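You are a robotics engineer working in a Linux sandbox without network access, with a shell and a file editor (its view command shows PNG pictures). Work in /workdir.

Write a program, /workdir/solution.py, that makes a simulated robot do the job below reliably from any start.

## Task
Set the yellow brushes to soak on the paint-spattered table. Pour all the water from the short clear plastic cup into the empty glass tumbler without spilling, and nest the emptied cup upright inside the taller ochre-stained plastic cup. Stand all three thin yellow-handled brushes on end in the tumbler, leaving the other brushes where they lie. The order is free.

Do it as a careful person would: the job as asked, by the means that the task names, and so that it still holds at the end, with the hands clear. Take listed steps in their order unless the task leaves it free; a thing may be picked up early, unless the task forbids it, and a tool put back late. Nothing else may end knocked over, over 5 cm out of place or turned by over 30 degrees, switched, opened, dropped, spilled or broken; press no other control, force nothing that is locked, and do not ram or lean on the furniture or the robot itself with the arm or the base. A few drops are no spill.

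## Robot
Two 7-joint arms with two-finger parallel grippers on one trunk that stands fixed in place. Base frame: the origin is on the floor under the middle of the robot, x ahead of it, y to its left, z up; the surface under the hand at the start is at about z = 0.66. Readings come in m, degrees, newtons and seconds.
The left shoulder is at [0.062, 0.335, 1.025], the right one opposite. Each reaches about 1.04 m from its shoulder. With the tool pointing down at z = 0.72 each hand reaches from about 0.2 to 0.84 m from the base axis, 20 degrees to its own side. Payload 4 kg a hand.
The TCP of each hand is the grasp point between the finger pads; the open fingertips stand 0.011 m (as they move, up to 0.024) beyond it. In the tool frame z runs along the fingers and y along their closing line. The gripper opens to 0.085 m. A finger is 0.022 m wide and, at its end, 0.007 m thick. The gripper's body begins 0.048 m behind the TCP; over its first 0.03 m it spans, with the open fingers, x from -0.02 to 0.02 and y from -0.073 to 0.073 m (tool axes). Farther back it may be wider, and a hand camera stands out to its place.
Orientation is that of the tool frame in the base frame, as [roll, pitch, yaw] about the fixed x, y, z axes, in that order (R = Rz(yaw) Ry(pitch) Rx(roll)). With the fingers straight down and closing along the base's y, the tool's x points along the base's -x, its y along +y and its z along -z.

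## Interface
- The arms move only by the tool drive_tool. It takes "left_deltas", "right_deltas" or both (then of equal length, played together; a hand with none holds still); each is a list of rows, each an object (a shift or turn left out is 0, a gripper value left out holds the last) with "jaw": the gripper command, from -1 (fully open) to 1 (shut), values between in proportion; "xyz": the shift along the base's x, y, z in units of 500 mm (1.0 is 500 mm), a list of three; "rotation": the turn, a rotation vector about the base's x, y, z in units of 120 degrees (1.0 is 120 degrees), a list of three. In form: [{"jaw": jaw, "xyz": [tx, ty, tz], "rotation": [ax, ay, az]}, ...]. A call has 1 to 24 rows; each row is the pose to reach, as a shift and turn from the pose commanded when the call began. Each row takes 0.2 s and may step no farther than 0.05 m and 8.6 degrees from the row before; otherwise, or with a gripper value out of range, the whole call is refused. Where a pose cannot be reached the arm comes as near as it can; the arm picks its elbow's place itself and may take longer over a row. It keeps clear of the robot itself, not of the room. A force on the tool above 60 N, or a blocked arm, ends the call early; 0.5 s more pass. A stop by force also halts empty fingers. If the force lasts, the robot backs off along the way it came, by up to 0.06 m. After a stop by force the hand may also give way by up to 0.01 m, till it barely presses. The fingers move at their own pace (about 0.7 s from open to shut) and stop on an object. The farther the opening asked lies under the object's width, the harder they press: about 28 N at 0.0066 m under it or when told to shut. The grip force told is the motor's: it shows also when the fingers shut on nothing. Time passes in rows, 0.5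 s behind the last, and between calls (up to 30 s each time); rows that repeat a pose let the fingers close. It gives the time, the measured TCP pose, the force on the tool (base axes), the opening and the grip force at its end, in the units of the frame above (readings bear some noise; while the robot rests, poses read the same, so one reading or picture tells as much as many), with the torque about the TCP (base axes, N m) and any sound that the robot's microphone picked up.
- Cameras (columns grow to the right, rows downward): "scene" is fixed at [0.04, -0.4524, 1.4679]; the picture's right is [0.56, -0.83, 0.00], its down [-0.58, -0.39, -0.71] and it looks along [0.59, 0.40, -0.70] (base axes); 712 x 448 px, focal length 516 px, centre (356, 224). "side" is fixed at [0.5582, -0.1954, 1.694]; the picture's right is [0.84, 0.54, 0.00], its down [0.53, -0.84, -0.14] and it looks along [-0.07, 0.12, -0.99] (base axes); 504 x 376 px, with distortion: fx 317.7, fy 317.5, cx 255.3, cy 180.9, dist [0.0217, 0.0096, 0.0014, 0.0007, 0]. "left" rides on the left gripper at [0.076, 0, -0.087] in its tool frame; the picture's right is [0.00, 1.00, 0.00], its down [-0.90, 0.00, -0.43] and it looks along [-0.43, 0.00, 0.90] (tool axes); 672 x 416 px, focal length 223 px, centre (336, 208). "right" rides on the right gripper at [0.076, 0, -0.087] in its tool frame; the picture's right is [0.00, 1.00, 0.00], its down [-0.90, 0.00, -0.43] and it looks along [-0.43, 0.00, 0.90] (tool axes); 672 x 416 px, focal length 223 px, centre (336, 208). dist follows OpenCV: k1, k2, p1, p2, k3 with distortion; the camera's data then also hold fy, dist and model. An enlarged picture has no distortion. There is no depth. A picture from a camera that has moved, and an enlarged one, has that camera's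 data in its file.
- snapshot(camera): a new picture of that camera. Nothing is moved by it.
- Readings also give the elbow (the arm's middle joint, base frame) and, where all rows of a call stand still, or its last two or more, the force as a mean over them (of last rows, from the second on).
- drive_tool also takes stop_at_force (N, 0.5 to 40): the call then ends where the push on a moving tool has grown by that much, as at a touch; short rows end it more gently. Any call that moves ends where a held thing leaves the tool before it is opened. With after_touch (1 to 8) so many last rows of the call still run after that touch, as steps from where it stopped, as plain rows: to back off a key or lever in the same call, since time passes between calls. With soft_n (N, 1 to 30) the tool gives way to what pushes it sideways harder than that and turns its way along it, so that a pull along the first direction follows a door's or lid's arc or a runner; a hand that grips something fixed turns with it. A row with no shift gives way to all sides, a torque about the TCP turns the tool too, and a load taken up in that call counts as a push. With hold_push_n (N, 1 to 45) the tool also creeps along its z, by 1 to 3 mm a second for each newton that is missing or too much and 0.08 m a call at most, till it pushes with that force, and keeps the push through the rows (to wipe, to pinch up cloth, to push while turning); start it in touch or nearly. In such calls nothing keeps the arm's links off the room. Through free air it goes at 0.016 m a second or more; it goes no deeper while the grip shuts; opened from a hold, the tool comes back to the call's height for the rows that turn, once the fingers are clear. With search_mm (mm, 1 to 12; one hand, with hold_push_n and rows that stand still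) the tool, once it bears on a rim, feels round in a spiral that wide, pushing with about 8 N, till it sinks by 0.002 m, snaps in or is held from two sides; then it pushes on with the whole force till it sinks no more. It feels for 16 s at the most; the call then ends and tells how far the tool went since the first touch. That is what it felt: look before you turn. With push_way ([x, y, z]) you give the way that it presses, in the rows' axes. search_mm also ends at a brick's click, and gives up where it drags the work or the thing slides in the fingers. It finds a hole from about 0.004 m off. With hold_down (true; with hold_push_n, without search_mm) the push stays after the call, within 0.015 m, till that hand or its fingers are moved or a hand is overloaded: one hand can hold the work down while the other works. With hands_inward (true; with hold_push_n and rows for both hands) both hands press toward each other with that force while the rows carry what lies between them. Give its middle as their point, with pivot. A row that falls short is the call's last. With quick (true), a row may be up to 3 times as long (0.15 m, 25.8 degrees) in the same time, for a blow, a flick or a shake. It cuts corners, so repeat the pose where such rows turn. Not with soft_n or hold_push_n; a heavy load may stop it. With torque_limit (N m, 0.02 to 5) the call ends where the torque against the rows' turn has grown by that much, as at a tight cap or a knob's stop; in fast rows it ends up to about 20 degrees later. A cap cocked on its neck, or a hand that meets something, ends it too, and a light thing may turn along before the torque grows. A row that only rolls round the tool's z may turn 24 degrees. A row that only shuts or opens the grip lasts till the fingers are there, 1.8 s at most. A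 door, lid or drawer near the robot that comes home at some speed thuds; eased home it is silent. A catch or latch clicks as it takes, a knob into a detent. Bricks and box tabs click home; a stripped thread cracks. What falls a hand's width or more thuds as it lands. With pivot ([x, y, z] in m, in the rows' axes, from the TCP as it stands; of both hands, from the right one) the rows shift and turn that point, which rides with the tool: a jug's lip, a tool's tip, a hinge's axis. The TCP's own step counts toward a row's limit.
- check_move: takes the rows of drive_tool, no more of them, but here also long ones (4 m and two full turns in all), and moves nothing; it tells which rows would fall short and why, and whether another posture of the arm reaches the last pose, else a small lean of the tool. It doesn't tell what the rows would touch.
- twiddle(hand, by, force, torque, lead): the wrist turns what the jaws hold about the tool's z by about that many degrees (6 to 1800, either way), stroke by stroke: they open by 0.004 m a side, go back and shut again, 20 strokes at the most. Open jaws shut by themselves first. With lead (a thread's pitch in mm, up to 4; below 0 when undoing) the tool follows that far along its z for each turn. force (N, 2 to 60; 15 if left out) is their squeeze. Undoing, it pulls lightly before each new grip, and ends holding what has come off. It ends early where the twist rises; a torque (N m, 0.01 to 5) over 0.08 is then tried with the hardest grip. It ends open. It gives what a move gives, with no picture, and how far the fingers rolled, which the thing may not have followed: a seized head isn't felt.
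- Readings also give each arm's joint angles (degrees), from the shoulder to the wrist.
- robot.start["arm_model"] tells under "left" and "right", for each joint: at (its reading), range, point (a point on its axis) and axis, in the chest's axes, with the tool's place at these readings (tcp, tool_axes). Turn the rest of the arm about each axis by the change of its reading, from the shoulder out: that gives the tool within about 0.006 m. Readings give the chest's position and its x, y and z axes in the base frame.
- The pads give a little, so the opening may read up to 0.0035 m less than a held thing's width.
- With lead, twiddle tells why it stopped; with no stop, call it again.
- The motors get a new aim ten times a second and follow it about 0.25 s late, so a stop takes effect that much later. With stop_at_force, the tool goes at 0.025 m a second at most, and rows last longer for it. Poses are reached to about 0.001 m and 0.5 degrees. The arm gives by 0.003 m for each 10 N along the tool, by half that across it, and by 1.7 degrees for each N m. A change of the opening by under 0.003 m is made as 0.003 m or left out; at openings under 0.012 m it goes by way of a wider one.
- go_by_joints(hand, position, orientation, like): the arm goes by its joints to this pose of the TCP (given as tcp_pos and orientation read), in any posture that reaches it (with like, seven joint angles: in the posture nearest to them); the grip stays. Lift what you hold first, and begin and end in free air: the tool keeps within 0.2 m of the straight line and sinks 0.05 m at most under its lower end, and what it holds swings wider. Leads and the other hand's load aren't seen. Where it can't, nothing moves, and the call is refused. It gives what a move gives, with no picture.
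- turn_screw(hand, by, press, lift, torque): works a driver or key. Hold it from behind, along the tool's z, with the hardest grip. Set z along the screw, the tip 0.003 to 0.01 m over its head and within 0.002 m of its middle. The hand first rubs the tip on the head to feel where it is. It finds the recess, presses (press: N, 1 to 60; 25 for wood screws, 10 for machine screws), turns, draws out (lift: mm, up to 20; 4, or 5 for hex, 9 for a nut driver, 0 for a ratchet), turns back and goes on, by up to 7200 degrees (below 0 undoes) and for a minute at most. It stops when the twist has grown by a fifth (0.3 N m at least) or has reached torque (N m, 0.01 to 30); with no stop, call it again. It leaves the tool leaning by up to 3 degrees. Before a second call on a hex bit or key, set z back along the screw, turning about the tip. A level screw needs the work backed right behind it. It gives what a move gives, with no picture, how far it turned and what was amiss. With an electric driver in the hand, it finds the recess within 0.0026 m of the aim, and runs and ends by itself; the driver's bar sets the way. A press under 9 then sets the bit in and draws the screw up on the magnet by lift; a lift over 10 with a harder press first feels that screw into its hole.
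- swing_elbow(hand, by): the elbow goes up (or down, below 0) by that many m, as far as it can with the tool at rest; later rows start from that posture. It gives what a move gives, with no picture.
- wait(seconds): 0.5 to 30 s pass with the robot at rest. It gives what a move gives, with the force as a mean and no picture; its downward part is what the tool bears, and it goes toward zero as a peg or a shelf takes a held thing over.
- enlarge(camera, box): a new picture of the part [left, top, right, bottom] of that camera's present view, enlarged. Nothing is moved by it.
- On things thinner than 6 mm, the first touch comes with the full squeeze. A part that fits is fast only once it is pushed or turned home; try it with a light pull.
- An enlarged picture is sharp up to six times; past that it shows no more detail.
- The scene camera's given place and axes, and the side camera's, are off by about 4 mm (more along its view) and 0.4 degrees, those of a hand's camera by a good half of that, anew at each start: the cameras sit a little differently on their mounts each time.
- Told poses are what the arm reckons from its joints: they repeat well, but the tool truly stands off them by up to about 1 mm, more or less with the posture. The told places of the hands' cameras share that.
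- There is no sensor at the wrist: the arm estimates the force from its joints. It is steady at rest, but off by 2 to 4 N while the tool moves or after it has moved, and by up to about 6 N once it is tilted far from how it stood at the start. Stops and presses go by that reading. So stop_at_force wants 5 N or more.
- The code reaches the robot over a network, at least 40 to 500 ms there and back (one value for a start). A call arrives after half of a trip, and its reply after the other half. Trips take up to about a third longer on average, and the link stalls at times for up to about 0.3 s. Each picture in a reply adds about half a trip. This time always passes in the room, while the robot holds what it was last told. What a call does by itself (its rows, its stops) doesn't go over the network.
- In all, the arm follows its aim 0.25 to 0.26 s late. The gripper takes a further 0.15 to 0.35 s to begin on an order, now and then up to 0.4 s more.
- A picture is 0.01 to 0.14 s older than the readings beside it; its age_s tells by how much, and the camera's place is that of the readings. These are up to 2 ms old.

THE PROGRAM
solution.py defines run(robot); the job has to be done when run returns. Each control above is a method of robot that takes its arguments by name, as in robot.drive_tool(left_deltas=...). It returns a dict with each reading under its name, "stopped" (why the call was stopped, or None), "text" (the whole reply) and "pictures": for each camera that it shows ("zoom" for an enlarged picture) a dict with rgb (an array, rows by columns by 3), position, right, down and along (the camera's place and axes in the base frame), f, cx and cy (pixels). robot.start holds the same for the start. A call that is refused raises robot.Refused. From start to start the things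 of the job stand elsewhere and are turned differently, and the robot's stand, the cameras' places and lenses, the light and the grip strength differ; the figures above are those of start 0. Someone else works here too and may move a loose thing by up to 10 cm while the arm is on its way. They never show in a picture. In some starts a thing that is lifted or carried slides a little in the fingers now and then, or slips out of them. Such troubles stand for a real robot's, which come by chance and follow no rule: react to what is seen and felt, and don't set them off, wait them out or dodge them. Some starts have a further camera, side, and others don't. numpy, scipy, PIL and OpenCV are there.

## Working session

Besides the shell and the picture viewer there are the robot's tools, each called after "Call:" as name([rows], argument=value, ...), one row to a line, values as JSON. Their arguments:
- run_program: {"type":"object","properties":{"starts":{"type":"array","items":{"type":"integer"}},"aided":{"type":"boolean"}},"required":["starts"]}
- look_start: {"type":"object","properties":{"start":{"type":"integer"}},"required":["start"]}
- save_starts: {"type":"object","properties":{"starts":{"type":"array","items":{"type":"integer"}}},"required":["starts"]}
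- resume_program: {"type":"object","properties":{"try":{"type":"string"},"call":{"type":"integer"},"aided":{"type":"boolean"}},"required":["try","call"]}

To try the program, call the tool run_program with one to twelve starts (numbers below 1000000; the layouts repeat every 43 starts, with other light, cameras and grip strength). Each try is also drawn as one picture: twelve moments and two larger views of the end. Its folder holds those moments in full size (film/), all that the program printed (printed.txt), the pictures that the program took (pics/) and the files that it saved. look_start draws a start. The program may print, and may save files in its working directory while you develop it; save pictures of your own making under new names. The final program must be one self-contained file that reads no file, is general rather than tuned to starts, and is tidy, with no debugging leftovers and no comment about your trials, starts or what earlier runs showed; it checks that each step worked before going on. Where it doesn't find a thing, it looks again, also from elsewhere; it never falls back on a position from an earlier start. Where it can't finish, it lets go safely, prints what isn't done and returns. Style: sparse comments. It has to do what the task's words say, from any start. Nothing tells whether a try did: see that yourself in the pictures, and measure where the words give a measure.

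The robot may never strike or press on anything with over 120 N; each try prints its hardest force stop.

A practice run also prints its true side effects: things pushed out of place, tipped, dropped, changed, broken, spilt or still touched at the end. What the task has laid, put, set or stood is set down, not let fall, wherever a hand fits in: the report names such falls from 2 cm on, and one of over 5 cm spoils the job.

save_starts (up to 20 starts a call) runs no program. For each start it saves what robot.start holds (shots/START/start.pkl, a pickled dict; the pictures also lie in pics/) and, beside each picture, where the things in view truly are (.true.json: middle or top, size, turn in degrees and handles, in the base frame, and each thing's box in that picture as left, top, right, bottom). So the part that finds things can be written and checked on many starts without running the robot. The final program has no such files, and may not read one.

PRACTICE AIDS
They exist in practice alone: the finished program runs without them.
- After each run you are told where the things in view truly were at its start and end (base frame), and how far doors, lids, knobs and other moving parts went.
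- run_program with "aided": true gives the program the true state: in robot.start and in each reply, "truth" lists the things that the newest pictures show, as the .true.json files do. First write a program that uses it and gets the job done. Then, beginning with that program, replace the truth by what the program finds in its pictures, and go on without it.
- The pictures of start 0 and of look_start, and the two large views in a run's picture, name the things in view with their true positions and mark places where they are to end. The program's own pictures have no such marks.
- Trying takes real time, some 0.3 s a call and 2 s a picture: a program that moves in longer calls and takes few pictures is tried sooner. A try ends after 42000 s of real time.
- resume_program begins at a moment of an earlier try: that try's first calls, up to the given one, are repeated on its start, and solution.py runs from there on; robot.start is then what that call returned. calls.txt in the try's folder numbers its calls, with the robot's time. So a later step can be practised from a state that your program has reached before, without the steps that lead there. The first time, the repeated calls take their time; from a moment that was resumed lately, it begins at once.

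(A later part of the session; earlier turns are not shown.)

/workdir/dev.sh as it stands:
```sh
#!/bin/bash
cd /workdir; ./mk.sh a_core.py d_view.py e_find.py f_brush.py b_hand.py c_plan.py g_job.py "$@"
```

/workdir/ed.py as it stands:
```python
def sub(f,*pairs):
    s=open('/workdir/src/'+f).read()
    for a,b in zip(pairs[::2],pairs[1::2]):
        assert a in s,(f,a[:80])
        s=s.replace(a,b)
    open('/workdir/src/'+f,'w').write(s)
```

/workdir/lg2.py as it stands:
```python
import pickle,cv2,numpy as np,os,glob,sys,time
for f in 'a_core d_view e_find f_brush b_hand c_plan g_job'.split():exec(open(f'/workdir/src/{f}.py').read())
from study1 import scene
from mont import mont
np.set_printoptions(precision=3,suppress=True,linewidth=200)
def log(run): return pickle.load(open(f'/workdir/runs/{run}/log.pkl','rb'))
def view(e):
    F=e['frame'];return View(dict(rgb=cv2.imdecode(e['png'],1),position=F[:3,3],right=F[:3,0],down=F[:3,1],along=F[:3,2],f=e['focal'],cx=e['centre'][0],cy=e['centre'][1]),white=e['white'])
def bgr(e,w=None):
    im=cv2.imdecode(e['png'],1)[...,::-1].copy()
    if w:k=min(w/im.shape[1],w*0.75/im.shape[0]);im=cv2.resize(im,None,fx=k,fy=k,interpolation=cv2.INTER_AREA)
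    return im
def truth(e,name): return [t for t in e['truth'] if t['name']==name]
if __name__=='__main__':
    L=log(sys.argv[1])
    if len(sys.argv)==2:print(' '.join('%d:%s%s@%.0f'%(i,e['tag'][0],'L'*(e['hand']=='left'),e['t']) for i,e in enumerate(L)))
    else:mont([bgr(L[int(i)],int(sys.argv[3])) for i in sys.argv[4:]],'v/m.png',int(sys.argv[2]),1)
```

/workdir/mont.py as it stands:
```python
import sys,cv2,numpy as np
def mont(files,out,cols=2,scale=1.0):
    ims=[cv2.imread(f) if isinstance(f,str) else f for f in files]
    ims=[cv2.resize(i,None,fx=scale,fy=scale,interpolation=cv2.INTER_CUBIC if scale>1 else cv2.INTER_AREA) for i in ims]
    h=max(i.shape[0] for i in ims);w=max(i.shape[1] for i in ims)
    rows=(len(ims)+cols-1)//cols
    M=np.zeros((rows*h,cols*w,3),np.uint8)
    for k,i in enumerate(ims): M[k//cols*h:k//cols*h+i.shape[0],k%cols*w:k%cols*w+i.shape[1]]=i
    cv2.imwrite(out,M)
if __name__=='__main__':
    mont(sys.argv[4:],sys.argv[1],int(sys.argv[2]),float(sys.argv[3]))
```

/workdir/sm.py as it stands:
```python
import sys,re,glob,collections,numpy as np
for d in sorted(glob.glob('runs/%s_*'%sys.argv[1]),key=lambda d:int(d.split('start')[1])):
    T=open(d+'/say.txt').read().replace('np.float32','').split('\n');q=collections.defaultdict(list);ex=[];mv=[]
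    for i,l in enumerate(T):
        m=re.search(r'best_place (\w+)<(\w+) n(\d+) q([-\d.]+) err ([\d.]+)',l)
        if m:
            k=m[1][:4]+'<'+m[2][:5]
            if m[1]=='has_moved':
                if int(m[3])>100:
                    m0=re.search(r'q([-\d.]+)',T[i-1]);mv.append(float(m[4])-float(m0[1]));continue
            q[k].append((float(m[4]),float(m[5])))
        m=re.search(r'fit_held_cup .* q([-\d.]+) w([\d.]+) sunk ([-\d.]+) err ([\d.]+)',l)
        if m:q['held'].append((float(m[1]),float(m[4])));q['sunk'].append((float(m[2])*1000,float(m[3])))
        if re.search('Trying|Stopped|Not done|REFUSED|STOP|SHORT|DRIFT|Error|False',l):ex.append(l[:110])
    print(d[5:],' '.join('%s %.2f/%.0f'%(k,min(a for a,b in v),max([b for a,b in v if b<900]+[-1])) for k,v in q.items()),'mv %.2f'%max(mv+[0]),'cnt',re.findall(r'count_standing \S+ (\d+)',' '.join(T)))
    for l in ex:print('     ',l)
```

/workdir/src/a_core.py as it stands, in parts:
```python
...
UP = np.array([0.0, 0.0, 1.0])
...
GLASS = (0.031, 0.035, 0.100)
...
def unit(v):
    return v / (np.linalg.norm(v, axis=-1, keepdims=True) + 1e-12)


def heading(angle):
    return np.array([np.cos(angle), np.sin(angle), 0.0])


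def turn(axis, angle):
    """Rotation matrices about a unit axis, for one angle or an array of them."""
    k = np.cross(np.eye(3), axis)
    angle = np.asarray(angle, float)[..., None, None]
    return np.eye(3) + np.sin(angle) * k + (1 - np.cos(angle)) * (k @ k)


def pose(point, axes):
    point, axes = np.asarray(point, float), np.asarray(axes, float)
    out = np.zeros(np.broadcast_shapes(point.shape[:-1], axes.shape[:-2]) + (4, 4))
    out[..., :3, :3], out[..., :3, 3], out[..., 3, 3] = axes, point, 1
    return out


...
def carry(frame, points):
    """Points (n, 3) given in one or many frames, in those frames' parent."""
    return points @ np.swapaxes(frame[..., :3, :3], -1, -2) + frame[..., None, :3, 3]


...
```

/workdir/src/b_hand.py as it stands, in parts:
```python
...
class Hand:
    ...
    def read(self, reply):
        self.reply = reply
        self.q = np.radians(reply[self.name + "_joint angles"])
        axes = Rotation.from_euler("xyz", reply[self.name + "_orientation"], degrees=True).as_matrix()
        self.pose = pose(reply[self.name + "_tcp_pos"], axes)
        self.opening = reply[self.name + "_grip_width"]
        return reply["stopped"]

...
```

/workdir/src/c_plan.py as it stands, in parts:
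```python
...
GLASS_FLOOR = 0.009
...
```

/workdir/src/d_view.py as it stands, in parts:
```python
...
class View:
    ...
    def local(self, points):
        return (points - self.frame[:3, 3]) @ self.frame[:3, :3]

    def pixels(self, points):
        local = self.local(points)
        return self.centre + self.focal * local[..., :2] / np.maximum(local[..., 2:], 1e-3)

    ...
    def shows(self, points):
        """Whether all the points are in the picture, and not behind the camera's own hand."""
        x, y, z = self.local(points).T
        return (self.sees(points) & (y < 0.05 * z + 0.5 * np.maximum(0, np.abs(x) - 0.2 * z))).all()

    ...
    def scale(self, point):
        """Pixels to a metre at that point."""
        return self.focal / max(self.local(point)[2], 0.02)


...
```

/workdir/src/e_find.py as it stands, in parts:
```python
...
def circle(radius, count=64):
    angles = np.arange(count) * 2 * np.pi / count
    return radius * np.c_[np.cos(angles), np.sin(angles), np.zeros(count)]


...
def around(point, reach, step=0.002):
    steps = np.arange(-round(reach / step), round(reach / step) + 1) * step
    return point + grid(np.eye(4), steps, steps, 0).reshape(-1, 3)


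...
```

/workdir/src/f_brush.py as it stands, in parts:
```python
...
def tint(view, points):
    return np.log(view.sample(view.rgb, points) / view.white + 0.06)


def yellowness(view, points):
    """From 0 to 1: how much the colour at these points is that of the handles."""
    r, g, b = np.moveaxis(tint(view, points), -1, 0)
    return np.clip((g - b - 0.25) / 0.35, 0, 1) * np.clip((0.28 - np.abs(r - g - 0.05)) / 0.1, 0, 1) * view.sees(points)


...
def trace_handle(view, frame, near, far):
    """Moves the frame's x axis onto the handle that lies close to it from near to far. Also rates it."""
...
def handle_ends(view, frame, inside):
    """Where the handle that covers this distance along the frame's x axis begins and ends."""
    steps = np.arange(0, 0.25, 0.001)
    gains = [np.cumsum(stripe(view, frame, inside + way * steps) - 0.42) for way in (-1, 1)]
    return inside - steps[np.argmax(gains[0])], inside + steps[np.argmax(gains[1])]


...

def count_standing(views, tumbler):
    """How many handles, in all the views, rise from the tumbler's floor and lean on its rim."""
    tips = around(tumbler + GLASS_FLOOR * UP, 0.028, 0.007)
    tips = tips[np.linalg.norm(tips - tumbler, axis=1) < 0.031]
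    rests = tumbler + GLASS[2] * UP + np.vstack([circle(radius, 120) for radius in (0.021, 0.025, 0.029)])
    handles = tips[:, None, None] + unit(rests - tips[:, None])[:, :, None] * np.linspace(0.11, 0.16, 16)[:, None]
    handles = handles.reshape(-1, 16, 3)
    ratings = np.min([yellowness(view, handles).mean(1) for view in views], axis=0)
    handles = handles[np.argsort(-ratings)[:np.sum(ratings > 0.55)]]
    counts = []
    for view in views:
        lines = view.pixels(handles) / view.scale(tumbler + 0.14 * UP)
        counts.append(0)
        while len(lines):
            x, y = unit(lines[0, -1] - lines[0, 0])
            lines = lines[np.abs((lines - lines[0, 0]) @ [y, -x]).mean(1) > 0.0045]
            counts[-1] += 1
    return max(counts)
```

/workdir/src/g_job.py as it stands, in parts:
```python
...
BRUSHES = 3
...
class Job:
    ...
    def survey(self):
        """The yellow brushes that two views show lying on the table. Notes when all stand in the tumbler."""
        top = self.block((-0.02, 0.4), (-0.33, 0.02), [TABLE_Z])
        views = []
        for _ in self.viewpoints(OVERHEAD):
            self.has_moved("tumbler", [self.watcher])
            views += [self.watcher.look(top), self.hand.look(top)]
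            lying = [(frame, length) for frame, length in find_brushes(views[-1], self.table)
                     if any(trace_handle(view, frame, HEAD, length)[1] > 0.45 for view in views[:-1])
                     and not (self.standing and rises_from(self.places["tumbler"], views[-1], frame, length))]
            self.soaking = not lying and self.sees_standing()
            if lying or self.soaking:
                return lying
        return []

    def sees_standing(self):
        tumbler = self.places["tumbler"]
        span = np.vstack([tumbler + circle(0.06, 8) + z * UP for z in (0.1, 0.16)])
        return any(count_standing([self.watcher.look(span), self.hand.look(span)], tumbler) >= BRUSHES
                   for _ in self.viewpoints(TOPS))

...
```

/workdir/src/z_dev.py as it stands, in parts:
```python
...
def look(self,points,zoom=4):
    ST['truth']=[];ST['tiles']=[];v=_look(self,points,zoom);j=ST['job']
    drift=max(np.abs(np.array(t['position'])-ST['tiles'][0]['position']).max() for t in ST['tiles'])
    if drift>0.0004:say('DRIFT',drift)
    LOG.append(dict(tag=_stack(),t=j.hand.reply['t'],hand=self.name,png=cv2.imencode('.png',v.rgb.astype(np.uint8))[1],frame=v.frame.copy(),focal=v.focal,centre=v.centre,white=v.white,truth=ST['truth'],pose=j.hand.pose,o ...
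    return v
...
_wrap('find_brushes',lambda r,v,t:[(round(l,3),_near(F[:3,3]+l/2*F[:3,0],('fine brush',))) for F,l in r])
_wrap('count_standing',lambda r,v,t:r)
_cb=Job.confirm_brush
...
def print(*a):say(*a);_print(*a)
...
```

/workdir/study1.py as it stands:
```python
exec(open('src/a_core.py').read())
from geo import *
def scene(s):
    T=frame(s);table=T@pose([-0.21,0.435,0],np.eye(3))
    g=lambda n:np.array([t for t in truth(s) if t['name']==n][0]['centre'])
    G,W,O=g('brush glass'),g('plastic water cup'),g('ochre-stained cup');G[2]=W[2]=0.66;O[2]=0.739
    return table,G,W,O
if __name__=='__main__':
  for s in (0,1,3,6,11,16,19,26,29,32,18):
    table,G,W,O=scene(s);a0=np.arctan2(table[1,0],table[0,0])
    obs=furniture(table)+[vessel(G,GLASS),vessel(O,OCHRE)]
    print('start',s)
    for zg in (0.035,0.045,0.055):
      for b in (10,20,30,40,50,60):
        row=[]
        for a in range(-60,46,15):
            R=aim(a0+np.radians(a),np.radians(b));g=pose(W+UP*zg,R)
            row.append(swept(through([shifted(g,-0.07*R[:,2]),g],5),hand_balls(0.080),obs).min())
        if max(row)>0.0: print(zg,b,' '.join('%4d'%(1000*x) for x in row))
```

Call:
run_program(starts=[32,13], aided=true)

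```text
start 32: the program ran to its end; ended at 454 s after 254 calls; force stops 0; side effects: none; picture: runs/021_start32/film.png
truly, at the start (base frame, m): plastic water cup middle [0.569, 0.255, 0.699], turned 97.0 degrees; brush glass middle [0.476, 0.259, 0.71], turned 85.0 degrees; ochre-stained cup middle [0.8, 0.155, 0.796], turned -90.0 degrees; fine brush middle [0.42, 0.1, 0.663], turned -90.0 degrees; fine brush middle [0.485, 0.09, 0.663], turned -90.0 degrees; fine brush middle [0.523, 0.069, 0.663], turned -98.0 degrees; grape slat middle [0.429, 0.559, 0.98], turned 0.0 degrees; pale lily slat middle [0.341, 0.559, 0.981], turned 0.0 degrees; square-headed lily slat middle [0.256, 0.559, 0.982], turned 0.0 degrees; coppered lily slat middle [0.174, 0.559, 0.979], turned 0.0 degrees; water lily slat middle [0.095, 0.559, 0.979], turned 0.0 degrees; picture card middle [0.738, 0.318, 0.845], turned -90.0 degrees; fine brush middle [0.73, 0.273, 0.849], turned 77.0 degrees; rinsing mug middle [0.51, 0.424, 0.696], turned 135.0 degrees; oval painted panel middle [0.822, 0.306, 1.15], turned -90.0 degrees; paint rag middle [0.433, 0.356, 0.678], its own corners [[0.351, 0.341, 0.658], [0.486, 0.314, 0.662], [0.51, 0.36, 0.664], [0.38, 0.394, 0.661]], 35% lying open
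truly, at the end (base frame, m): plastic water cup middle [0.799, 0.155, 0.8], turned 59.0 degrees; brush glass middle [0.476, 0.259, 0.71], turned 85.0 degrees; ochre-stained cup middle [0.799, 0.156, 0.796], turned -91.0 degrees; fine brush middle [0.501, 0.293, 0.783], turned -130.0 degrees; fine brush middle [0.466, 0.282, 0.754], turned -83.0 degrees; fine brush middle [0.481, 0.256, 0.75], turned -157.0 degrees; oval painted panel middle [0.822, 0.306, 1.15], turned -90.0 degrees; fine brush middle [0.73, 0.273, 0.849], turned 77.0 degrees; grape slat middle [0.429, 0.559, 0.98], turned 0.0 degrees; picture card middle [0.738, 0.318, 0.845], turned -90.0 degrees; pale lily slat middle [0.341, 0.559, 0.981], turned 0.0 degrees; fine brush middle [0.808, 0.325, 0.849], turned 89.0 degrees; wicker basket middle [0.742, 0.312, 0.792], turned -88.0 degrees; waterfall panel middle [0.823, -0.066, 1.274], turned -90.0 degrees; square-headed lily slat middle [0.256, 0.559, 0.982], turned 0.0 degrees; dark blue pot lid middle [0.746, 0.233, 0.736], turned -92.0 degrees
Done: pouring the water
Done: nesting the cup
Done: standing the brushes

start 13: the program ran to its end; ended at 408 s after 255 calls; force stops 0; side effects: none; picture: runs/021_start13/film.png
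truly, at the start (base frame, m): plastic water cup middle [0.587, -0.163, 0.699], turned -135.0 degrees; brush glass middle [0.509, -0.093, 0.71], turned -137.0 degrees; ochre-stained cup middle [0.64, -0.35, 0.796], turned -135.0 degrees; fine brush middle [0.372, -0.076, 0.663], turned -124.0 degrees; fine brush middle [0.371, -0.173, 0.663], turned -135.0 degrees; fine brush middle [0.407, -0.241, 0.663], turned -154.0 degrees; waterfall panel middle [0.5, -0.522, 1.274], turned -135.0 degrees; pale lily slat middle [0.601, 0.261, 0.981], turned -45.0 degrees; square-headed lily slat middle [0.541, 0.321, 0.982], turned -45.0 degrees; grape slat middle [0.663, 0.198, 0.98], turned -45.0 degrees; round painted panel middle [0.399, -0.634, 0.82], turned -135.0 degrees; coppered lily slat middle [0.483, 0.378, 0.979], turned -45.0 degrees; oval painted panel middle [0.763, -0.259, 1.15], turned -135.0 degrees; dark green pot lid middle [0.476, -0.437, 0.736], turned -137.0 degrees; burnt umber pot lid middle [0.519, -0.48, 0.736], turned -134.0 degrees; red ochre pot lid middle [0.518, -0.395, 0.736], turned -134.0 degrees
truly, at the end (base frame, m): plastic water cup middle [0.639, -0.356, 0.8], turned 175.0 degrees; brush glass middle [0.509, -0.093, 0.71], turned -137.0 degrees; ochre-stained cup middle [0.639, -0.356, 0.796], turned -125.0 degrees; fine brush middle [0.377, -0.069, 0.663], turned -124.0 degrees; fine brush middle [0.533, -0.096, 0.753], turned 169.0 degrees; fine brush middle [0.52, -0.091, 0.747], turned -159.0 degrees; grape slat middle [0.663, 0.198, 0.98], turned -45.0 degrees; fine brush middle [0.674, -0.217, 0.849], turned 32.0 degrees; pale lily slat middle [0.601, 0.261, 0.981], turned -45.0 degrees; square-headed lily slat middle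 [0.541, 0.321, 0.982], turned -45.0 degrees; picture card middle [0.711, -0.191, 0.845], turned -135.0 degrees; oval painted panel middle [0.763, -0.259, 1.15], turned -135.0 degrees; coppered lily slat middle [0.483, 0.378, 0.979], turned -45.0 degrees; paint rag middle [0.523, 0.051, 0.678], its own corners [[0.453, 0.099, 0.658], [0.531, -0.016, 0.662], [0.58, 0.0, 0.664], [0.511, 0.116, 0.661]], 35% lying open; wicker basket middle [0.71, -0.198, 0.792], turned -133.0 degrees; water lily slat middle [0.427, 0.434, 0.979], turned -45.0 degrees
Trying again: a brush isn't where it was
Trying again: stopped in row 7 (right hand): the held thing left the tool; the commanded pose is now the measured one
Done: pouring the water
Done: nesting the cup
Done: standing the brushes
```

```bash
cd /workdir && python3 sm.py 021; grep -v "begin\|has_moved\|fit_held" runs/021_start13/say.txt | cut -c1-170 | tail -32; python3 lg2.py 021_start13
```

```text
021_start13 loca<prepa 0.57/3 loca<pick_ 0.57/0 pick<empty 0.52/2 has_<pick_ 1.15/1 held 0.43/6 sunk 6.90/2 has_<bring 1.14/1 has_<nest 0.41/1 sees<do_cu 0.64/3 has_<surve 0.96/1 has_<stand 0.98/1 mv 0.00 cnt ['2', '2', '2', '3']
      204 confirm 0.192 0.110 False
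      206 Trying again: a brush isn't where it was
      378 STOP drive_tool stopped in row 7 (right hand): the held thing left the tool; the commanded pose is now the
      385 Trying again: stopped in row 7 (right hand): the held thing left the tool; the commanded pose is now the m
021_start32 loca<prepa 0.56/2 loca<pick_ 0.53/0 pick<empty 0.57/1 has_<pick_ 0.58/3 held 0.32/2 sunk 8.90/1 has_<bring 0.88/3 has_<nest 0.51/1 sees<do_cu 0.64/4 has_<surve 0.84/4 has_<stand 0.65/3 mv 0.00 cnt ['4']
      432 REFUSED go_by_joints it found no way there; nothing moved
57 best_place locate<prepare n22801 q0.59 err 1.9
64 best_place locate<prepare n22801 q0.57 err 0.3
67 best_place locate<prepare n19965 q0.76 err 3.1
71 best_place locate<pick_cup n19973 q0.57 err 0.3
84 best_place pick_cup<empty_and_nest n25 q0.59 err 1.7
88 best_place pick_cup<empty_and_nest n25 q0.52 err 1.7
167 best_place sees_nested<do_cup n6875 q0.64 err 2.8
176 find_brushes survey<next_brush [((0.192), 2.0), ((0.167), 1.6)]
200 confirm 0.192 0.110 2.0
204 confirm 0.192 0.110 False
206 Trying again: a brush isn't where it was
214 find_brushes survey<next_brush [((0.168), 2.0), ((0.193), 2.8)]
235 confirm 0.193 0.125 1.7
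238 confirm 0.193 0.125 0.5
272 find_brushes survey<next_brush [((0.222), 99.6), ((0.168), 2.0)]
291 confirm 0.168 0.125 1.5
294 confirm 0.168 0.125 0.6
329 find_brushes survey<next_brush [((0.186), 41.4), ((0.225), 58.3)]
339 count_standing sees_standing<survey 2
343 count_standing sees_standing<survey 2
349 count_standing sees_standing<survey 2
355 find_brushes survey<next_brush [((0.259), 1.6)]
371 confirm 0.259 0.170 1.6
374 confirm 0.259 0.170 0.4
378 STOP drive_tool stopped in row 7 (right hand): the held thing left the tool; the commanded pose is now the measured one
385 Trying again: stopped in row 7 (right hand): the held thing left the tool; the commanded pose is now the measured one
398 find_brushes survey<next_brush [((0.224), 57.9), ((0.187), 41.6)]
407 count_standing sees_standing<survey 3
407 Done: pouring the water
407 Done: nesting the cup
407 Done: standing the brushes
0:settle_camerasL@0 1:settle_cameras@27 2:settle_cameras@40 3:settle_cameras@51 4:locate@57 5:locate@64 6:locateL@64 7:locate@67 8:locateL@67 9:locate@71 10:locateL@71 11:pick_cup@84 12:has_movedL@84 13:pick_cup@88 14:has_movedL@88 15:check_cup@93 16:check_cup@96 17:check_cup@99 18:check_cup@103 19:has_movedL@103 20:check_cup@108 21:check_cup@112 22:check_cup@116 23:check_cup@120 24:check_cup@128 25:check_cup@139 26:has_moved@139 27:has_movedL@139 28:check_cup@144 29:check_cup@147 30:sees_nested@167 31:has_movedL@176 32:surveyL@176 33:survey@176 34:confirm_brush@200 35:confirm_brush@204 36:has_movedL@214 37:surveyL@214 38:survey@214 39:confirm_brush@235 40:confirm_brush@238 41:has_movedL@255 42:has_movedL@272 43:surveyL@272 44:survey@272 45:confirm_brush@291 46:confirm_brush@294 47:has_movedL@312 48:has_movedL@329 49:surveyL@329 50:survey@329 51:sees_standingL@339 52:sees_standing@339 53:sees_standingL@343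 54:sees_standing@343 55:sees_standingL@349 56:sees_standing@349 57:has_movedL@355 58:surveyL@355 59:survey@355 60:confirm_brush@371 61:confirm_brush@374 62:has_movedL@398 63:surveyL@398 64:survey@398 65:sees_standingL@407 66:sees_standing@407
```

View /workdir/runs/021_start13/film.png

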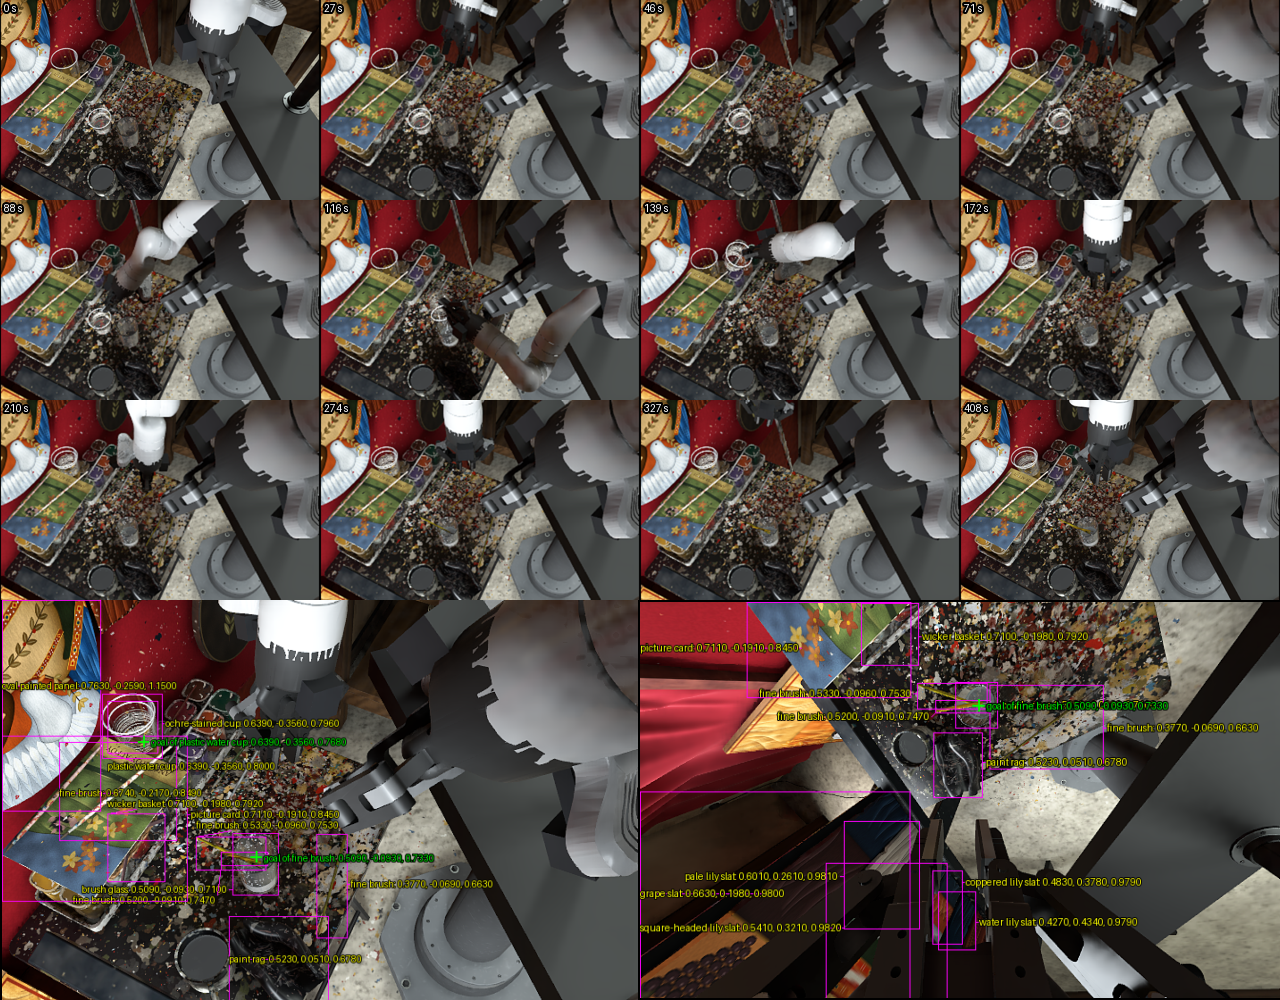

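```bash
cd /workdir && python3 lg2.py 021_start13 3 520 64 63 59 65 66 52
```

```text
(no output)
```

View /workdir/v/m.png

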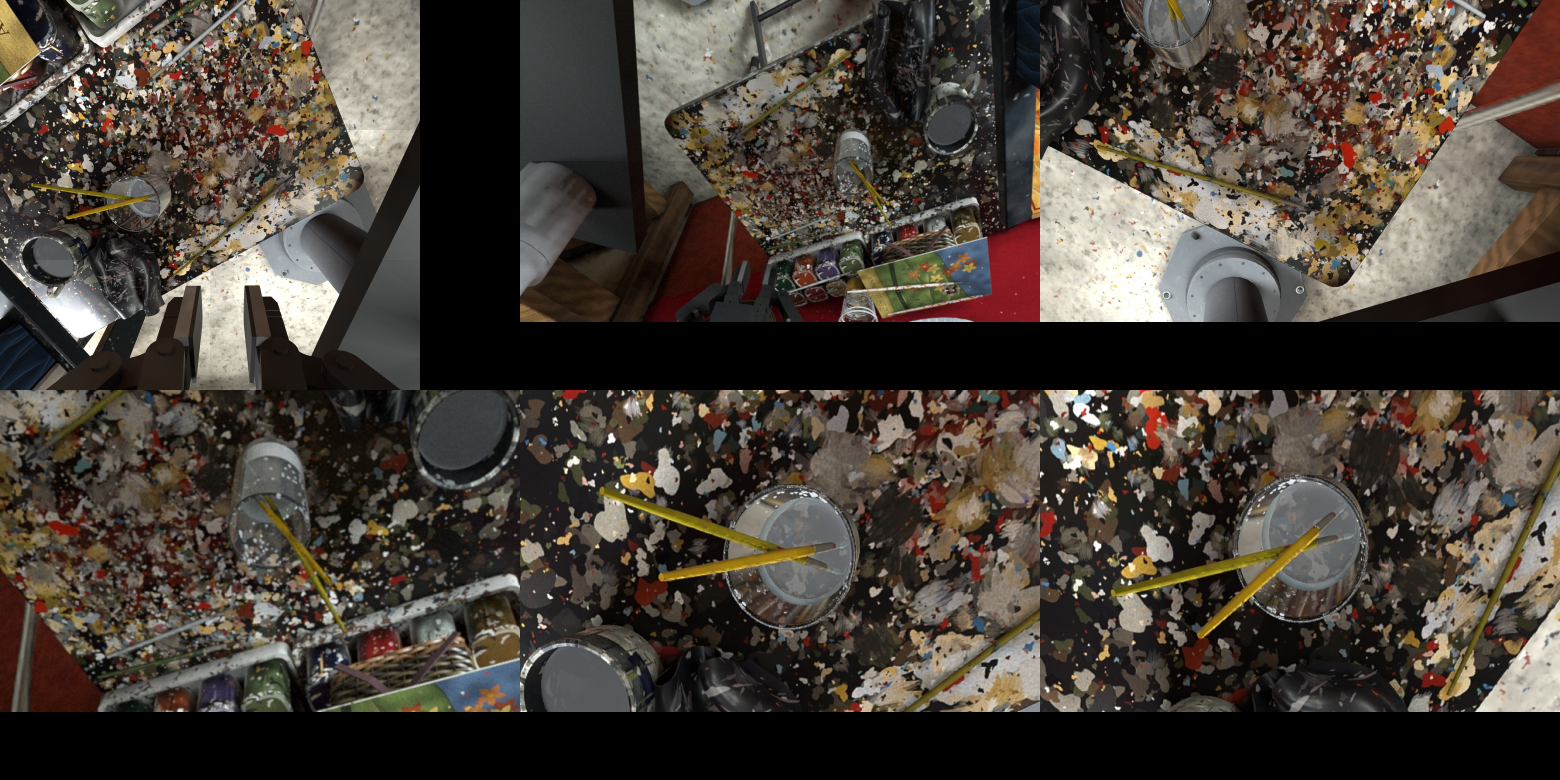

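```bash
cd /workdir && python3 - <<'E'
from lg2 import *
L=log('021_start13')
for i in (33,38,44,50,64):
    e=L[i];v=view(e);t=[t for t in truth(e,'fine brush') if t['size'][0]==0.26][0]
    d=heading(np.radians(t['yaw']));F=pose(np.array(t['centre'])+d*0.13,turn(UP,np.radians(t['yaw'])+np.pi))
    F2,r=trace_handle(v,F,0.045,0.26)
    P=carry(F2,np.linspace([0.025,0,0],[0.265,0,0],10));x,y,z=v.local(P).T
    print(i,'%.2f'%r,handle_ends(v,F2,0.15),v.shows(P),(x/z).round(2)[[0,-1]],(y/z).round(2)[[0,-1]],tint(v,P[1:9]).mean(0))
    vv=view(L[i-1]);print('   w',trace_handle(vv,F2,0.045,0.26)[1])
E
cat > t31.py <<'E'
from lg2 import *
for d in sorted(glob.glob('runs/01[5-9]*')+glob.glob('runs/0[2-9]*')):
    if not os.path.exists(d+'/log.pkl'):continue
    L=log(d[5:]);o=[]
    for i,e in enumerate(L):
        if e['tag'][0]=='sees_standing' and L[i-1]['tag'][0]=='sees_standing' and L[i-1]['t']==e['t']:
            tb=e['places']['tumbler'];n=sum(np.linalg.norm((t['centre']-tb)[:2])<0.07 and t['centre'][2]>0.72 for t in truth(e,'fine brush'))
            o.append('%d/%d'%(count_standing([view(L[i-1]),view(e)],tb),n))
    if o:print(d[5:],' '.join(o))
E
python3 t31.py
```

```text
33 0.97 (np.float64(0.046999999999999986), np.float64(0.262)) False [0.24 0.04] [-0.41  0.08] [-0.159 -0.123 -0.852]
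   w 0.89289165
38 0.97 (np.float64(0.046999999999999986), np.float64(0.262)) False [ 0.22 -0.17] [-0.28  0.05] [-0.207 -0.157 -0.891]
   w 0.9028521
44 0.96 (np.float64(0.046999999999999986), np.float64(0.262)) False [0.24 0.05] [-0.42  0.08] [-0.274 -0.236 -0.952]
   w 0.9021156
50 0.97 (np.float64(0.046999999999999986), np.float64(0.262)) False [0.24 0.05] [-0.41  0.08] [-0.204 -0.154 -0.869]
   w 0.8985176
64 0.97 (np.float64(0.046999999999999986), np.float64(0.261)) False [ 0.2  -0.19] [-0.27  0.06] [-0.194 -0.144 -0.835]
   w 0.9023445
016_start21 3/3
016_start3 3/3
017_start5 4/3
020_start0 3/3
020_start12 3/3
020_start28 3/3
021_start13 2/2 2/2 2/2 3/2
021_start32 4/3
```

```bash
cd /workdir && python3 - <<'E'
from ed import sub
sub('f_brush.py','''    ratings = np.min([yellowness(view, handles).mean(1) for view in views], axis=0)
    handles = handles[np.argsort(-ratings)[:np.sum(ratings > 0.55)]]
    counts = []
    for view in views:
        lines = view.pixels(handles) / view.scale(tumbler + 0.14 * UP)
        counts.append(0)
        while len(lines):
            x, y = unit(lines[0, -1] - lines[0, 0])
            lines = lines[np.abs((lines - lines[0, 0]) @ [y, -x]).mean(1) > 0.0045]
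            counts[-1] += 1
    return max(counts)
''','''    handles = handles[np.min([yellowness(view, handles).mean(1) for view in views], axis=0) > 0.6]
    counts = []
    for view in views:
        lines, yellow = view.pixels(handles) / view.scale(tumbler + 0.14 * UP), yellowness(view, handles)
        counts.append(0)
        while yellow.mean(1).max(initial=0) > 0.5:
            best = lines[yellow.mean(1) > yellow.mean(1).max() - 0.05]
            ends = best[np.linalg.norm(best[:, 8] - best[0, 8], axis=1) < 0.006].mean(0)[[0, -1]]
            x, y = unit(ends[1] - ends[0])
            yellow = yellow * (np.abs((lines - ends[0]) @ [y, -x]) > 0.004)
            counts[-1] += 1
    return max(counts)
''')
E
python3 t31.py
```

```text
016_start21 3/3
016_start3 3/3
017_start5 3/3
020_start0 2/3
020_start12 3/3
020_start28 3/3
021_start13 3/2 3/2 3/2 3/2
021_start32 3/3
```

```bash
cd /workdir && cat > t32.py <<'E'
from lg2 import *
ims=[]
for d,i in (('020_start0',-1),('021_start13',-1),('021_start32',-1)):
    L=log(d);views=[view(L[i-1]),view(L[i])];tumbler=L[i]['places']['tumbler']
    tips = around(tumbler + GLASS_FLOOR * UP, 0.028, 0.007)
    tips = tips[np.linalg.norm(tips - tumbler, axis=1) < 0.031]
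    rests = tumbler + GLASS[2] * UP + np.vstack([circle(radius, 120) for radius in (0.021, 0.025, 0.029)])
    handles = tips[:, None, None] + unit(rests - tips[:, None])[:, :, None] * np.linspace(0.11, 0.16, 16)[:, None]
    handles = handles.reshape(-1, 16, 3)
    handles = handles[np.min([yellowness(v, handles).mean(1) for v in views], axis=0) > 0.6]
    for v,e in zip(views,(L[i-1],L[i])):
        r,g,b=np.moveaxis(np.log(v.rgb/v.white+0.06),-1,0);Y=np.clip((g - b - 0.25) / 0.35, 0, 1) * np.clip((0.28 - np.abs(r - g - 0.05)) / 0.1, 0, 1)
        im=bgr(e)//2;im[...,1]=np.maximum(im[...,1],Y*255)
        for p in v.pixels(handles)[:,[0,-1]].reshape(-1,2):cv2.circle(im,tuple(map(int,p)),1,(0,0,255),-1)
        c=v.pixels((tumbler+0.12*UP)[None])[0];w=int(v.scale(tumbler+0.14*UP)*0.2)
        ims.append(cv2.resize(cv2.getRectSubPix(im,(w,w),tuple(map(float,c))),(450,450)))
mont(ims,'v/m.png',3,1)
E
python3 t32.py
```

```text
(no output)
```

View /workdir/v/m.png

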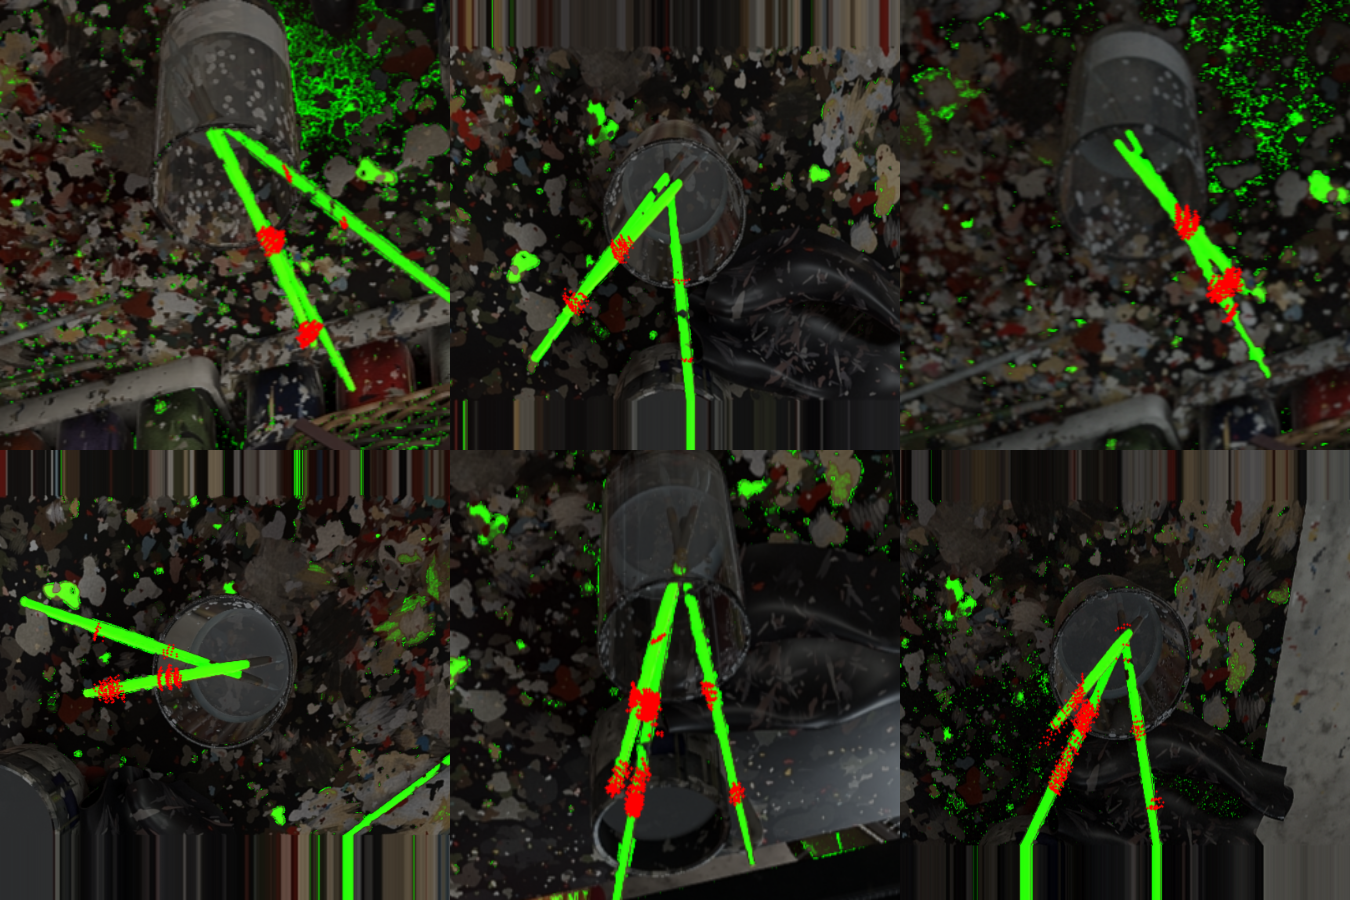

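```bash
cd /workdir && cat > t33.py <<'E'
from lg2 import *
def cs(views,tumbler):
    tips = around(tumbler + GLASS_FLOOR * UP, 0.028, 0.007)
    tips = tips[np.linalg.norm(tips - tumbler, axis=1) < 0.031]
    rests = tumbler + GLASS[2] * UP + np.vstack([circle(radius, 240) for radius in (0.021, 0.025, 0.029)])
    handles = tips[:, None, None] + unit(rests - tips[:, None])[:, :, None] * np.linspace(0.105, 0.155, 16)[:, None]
    handles = handles.reshape(-1, 16, 3)
    far,near=[yellowness(v, handles).mean(1) for v in views]
    handles = handles[np.argsort(-near)][(far>0.5)[np.argsort(-near)]&(np.sort(near)[::-1]>0.75)]
    v=views[1];lines=v.pixels(handles)/v.scale(tumbler+0.13*UP);o=[]
    while len(lines):
        x,y=unit(lines[0,-1]-lines[0,0]);off=(lines[:,8]-lines[0,8])@[y,-x]
        same=np.abs(off)<0.0075
        o.append((round(1000*np.ptp(off[same]),1),int(same.sum())));lines=lines[~same]
    return o
for d in sorted(glob.glob('runs/01[5-9]*')+glob.glob('runs/0[2-9]*')):
    if not os.path.exists(d+'/log.pkl'):continue
    L=log(d[5:])
    for i,e in enumerate(L):
        if e['tag'][0]=='sees_standing' and L[i-1]['tag'][0]=='sees_standing' and L[i-1]['t']==e['t']:
            tb=e['places']['tumbler'];n=sum(np.linalg.norm((t['centre']-tb)[:2])<0.07 and t['centre'][2]>0.72 for t in truth(e,'fine brush'))
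            print(d[5:],n,str(cs([view(L[i-1]),view(e)],tb)).replace('np.float64',''))
E
python3 t33.py
```

```text
016_start21 3 [((4.9), 138), ((3.9), 138), ((4.7), 95)]
016_start3 3 [((4.6), 155), ((2.1), 11), ((3.4), 27)]
017_start5 3 [((10.4), 160), ((7.8), 193), ((2.7), 17)]
020_start0 3 [((6.4), 225), ((3.7), 23)]
020_start12 3 [((4.5), 182), ((5.3), 182), ((4.4), 36)]
020_start28 3 [((5.0), 311), ((5.2), 345), ((3.8), 52)]
021_start13 2 [((4.8), 232), ((3.9), 25)]
021_start13 2 [((4.5), 248), ((3.7), 26)]
021_start13 2 [((4.8), 224), ((1.9), 9)]
021_start13 2 [((4.8), 242), ((4.1), 32)]
021_start32 3 [((3.8), 61), ((9.1), 360), ((2.9), 52), ((0.2), 3)]
```

```bash
cd /workdir && python3 - <<'E'
import re
s=open('src/f_brush.py').read()
s=s[:s.index('def count_standing')]+'''def count_standing(top, side, tumbler):
    """How many handles rise from the tumbler's floor and lean on its rim. Two may lie side by side."""
    tips = around(tumbler + GLASS_FLOOR * UP, 0.028, 0.007)
    tips = tips[np.linalg.norm(tips - tumbler, axis=1) < 0.031]
    rests = tumbler + GLASS[2] * UP + np.vstack([circle(radius, 240) for radius in (0.021, 0.025, 0.029)])
    handles = tips[:, None, None] + unit(rests - tips[:, None])[:, :, None] * np.linspace(0.105, 0.155, 16)[:, None]
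    handles = handles.reshape(-1, 16, 3)
    ratings = yellowness(top, handles).mean(1) * (yellowness(side, handles).mean(1) > 0.5)
    lines = top.pixels(handles[np.argsort(-ratings)[:np.sum(ratings > 0.75)]]) / top.scale(tumbler + 0.13 * UP)
    count = 0
    while len(lines):
        x, y = unit(lines[0, -1] - lines[0, 0])
        offsets = (lines[:, 8] - lines[0, 8]) @ [y, -x]
        bundle = np.abs(offsets) < 0.0075
        count += np.searchsorted([0.0015, 0.006], np.ptp(offsets[bundle]))
        lines = lines[~bundle]
    return count
'''
open('src/f_brush.py','w').write(s)
from ed import sub
sub('g_job.py','count_standing([self.watcher.look(span), self.hand.look(span)], tumbler)','count_standing(self.hand.look(span), self.watcher.look(span), tumbler)',
'''            self.soaking = not lying and self.sees_standing()
''','''            self.soaking = not lying and len(self.standing) >= BRUSHES and self.sees_standing()
''','''                return lying
        return []
''','''                return lying
        self.soaking = len(self.standing) < BRUSHES and self.sees_standing()
        return []
''')
sub('z_dev.py',"lambda r,v,t:r)","lambda r,v,w,t:r)")
E
sed -i 's/count_standing(\[view(L\[i-1\]),view(e)\],tb)/count_standing(*((view(e),view(L[i-1])) if d<"runs\/022" else (view(L[i-1]),view(e))),tb)/' t31.py; python3 t31.py; ./dev.sh z_dev.py; grep -n "begin\|REFUSED" runs/021_start13/say.txt | cut -c1-140
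```

```text
016_start21 3/3
016_start3 3/3
017_start5 5/3
020_start0 3/3
020_start12 3/3
020_start28 3/3
021_start13 2/2 2/2 2/2 2/2
021_start32 4/3
1:19 begin left ['post_watcher'] 171 cost 4.40 (min 3.60) [18, 0, 5, 76, -23, 85, -131] 0.2s
2:27 begin right ['viewpoints'] 9 cost 0.00 (min 0.00) [54, 9, 59, 136, -76, 33, -106] 0.1s
3:40 begin right ['viewpoints'] 12 cost 0.00 (min 0.00) [59, 6, 55, 109, -12, 65, 76] 0.1s
4:57 begin right ['viewpoints'] 12 cost 0.00 (min 0.00) [62, 34, 59, 91, -8, 55, -131] 0.1s
6:64 begin right ['viewpoints'] 9 cost 0.00 (min 0.00) [50, 9, 55, 136, -74, 32, -107] 0.1s
8:67 begin right ['viewpoints'] 9 cost 0.00 (min 0.00) [50, 8, 55, 136, -74, 32, -107] 0.1s
10:71 begin right ['viewpoints'] 9 cost 0.00 (min 0.00) [50, 8, 55, 136, -74, 32, -107] 0.1s
12:84 begin right ['pick_cup'] 130 cost -0.71 (min -1.00) [60, 44, 42, 124, -132, 7, -106] 1.2s
30:139 begin right ['nest'] 12 cost -1.56 (min -1.56) [68, 35, 34, 117, -127, -47, -156] 0.9s
36:167 begin right ['viewpoints'] 12 cost 0.00 (min 0.00) [35, 18, 4, 108, -142, -48, 62] 0.1s
38:176 begin right ['viewpoints'] 12 cost 0.00 (min 0.00) [-8, 36, -70, 86, -145, -86, 11] 0.4s
42:200 begin right ['pick_brush'] 48 cost -29.77 (min -30.35) [-9, 49, -54, 121, -119, -44, 139] 0.2s
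46:214 begin right ['viewpoints'] 12 cost 0.00 (min 0.00) [-9, 29, -69, 94, -148, -80, 40] 0.1s
50:235 begin right ['pick_brush'] 41 cost -30.48 (min -30.48) [-5, 61, -66, 108, -113, -61, 133] 0.2s
53:255 begin right ['stand_brush'] 151 cost -0.63 (min -1.50) [42, 51, -29, 124, -75, -96, 14] 0.6s
56:272 begin right ['viewpoints'] 12 cost 0.00 (min 0.00) [-4, 31, -60, 86, -151, -82, 17] 0.5s
60:291 begin right ['pick_brush'] 22 cost -26.69 (min -26.69) [-10, 44, -38, 114, -135, -38, 148] 0.2s
63:312 begin right ['stand_brush'] 79 cost -0.28 (min -0.90) [69, 49, 6, 121, -83, -73, 18] 0.6s
66:329 begin right ['viewpoints'] 12 cost 0.00 (min 0.00) [-4, 32, -61, 86, -150, -83, 16] 0.4s
70:339 begin right ['viewpoints'] 12 cost 0.00 (min 0.00) [-1, 32, -61, 75, -148, -80, 17] 0.1s
72:343 begin right ['viewpoints'] 12 cost 0.00 (min 0.00) [0, 22, -58, 95, -142, -61, -23] 0.1s
74:349 begin right ['viewpoints'] 9 cost 0.00 (min 0.00) [-35, 38, -83, 91, -151, -63, 23] 0.1s
76:355 begin right ['viewpoints'] 8 cost 0.00 (min 0.00) [-9, 31, -80, 101, -149, -75, 84] 0.1s
80:371 begin right ['pick_brush'] 32 cost -39.11 (min -39.11) [2, 65, -70, 105, -111, -66, 138] 0.2s
85:398 begin right ['viewpoints'] 12 cost 0.00 (min 0.00) [-10, 31, -73, 94, -146, -81, 37] 0.4s
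89:407 begin right ['viewpoints'] 12 cost 0.00 (min 0.00) [-6, 31, -73, 84, -142, -77, 38] 0.1s
```

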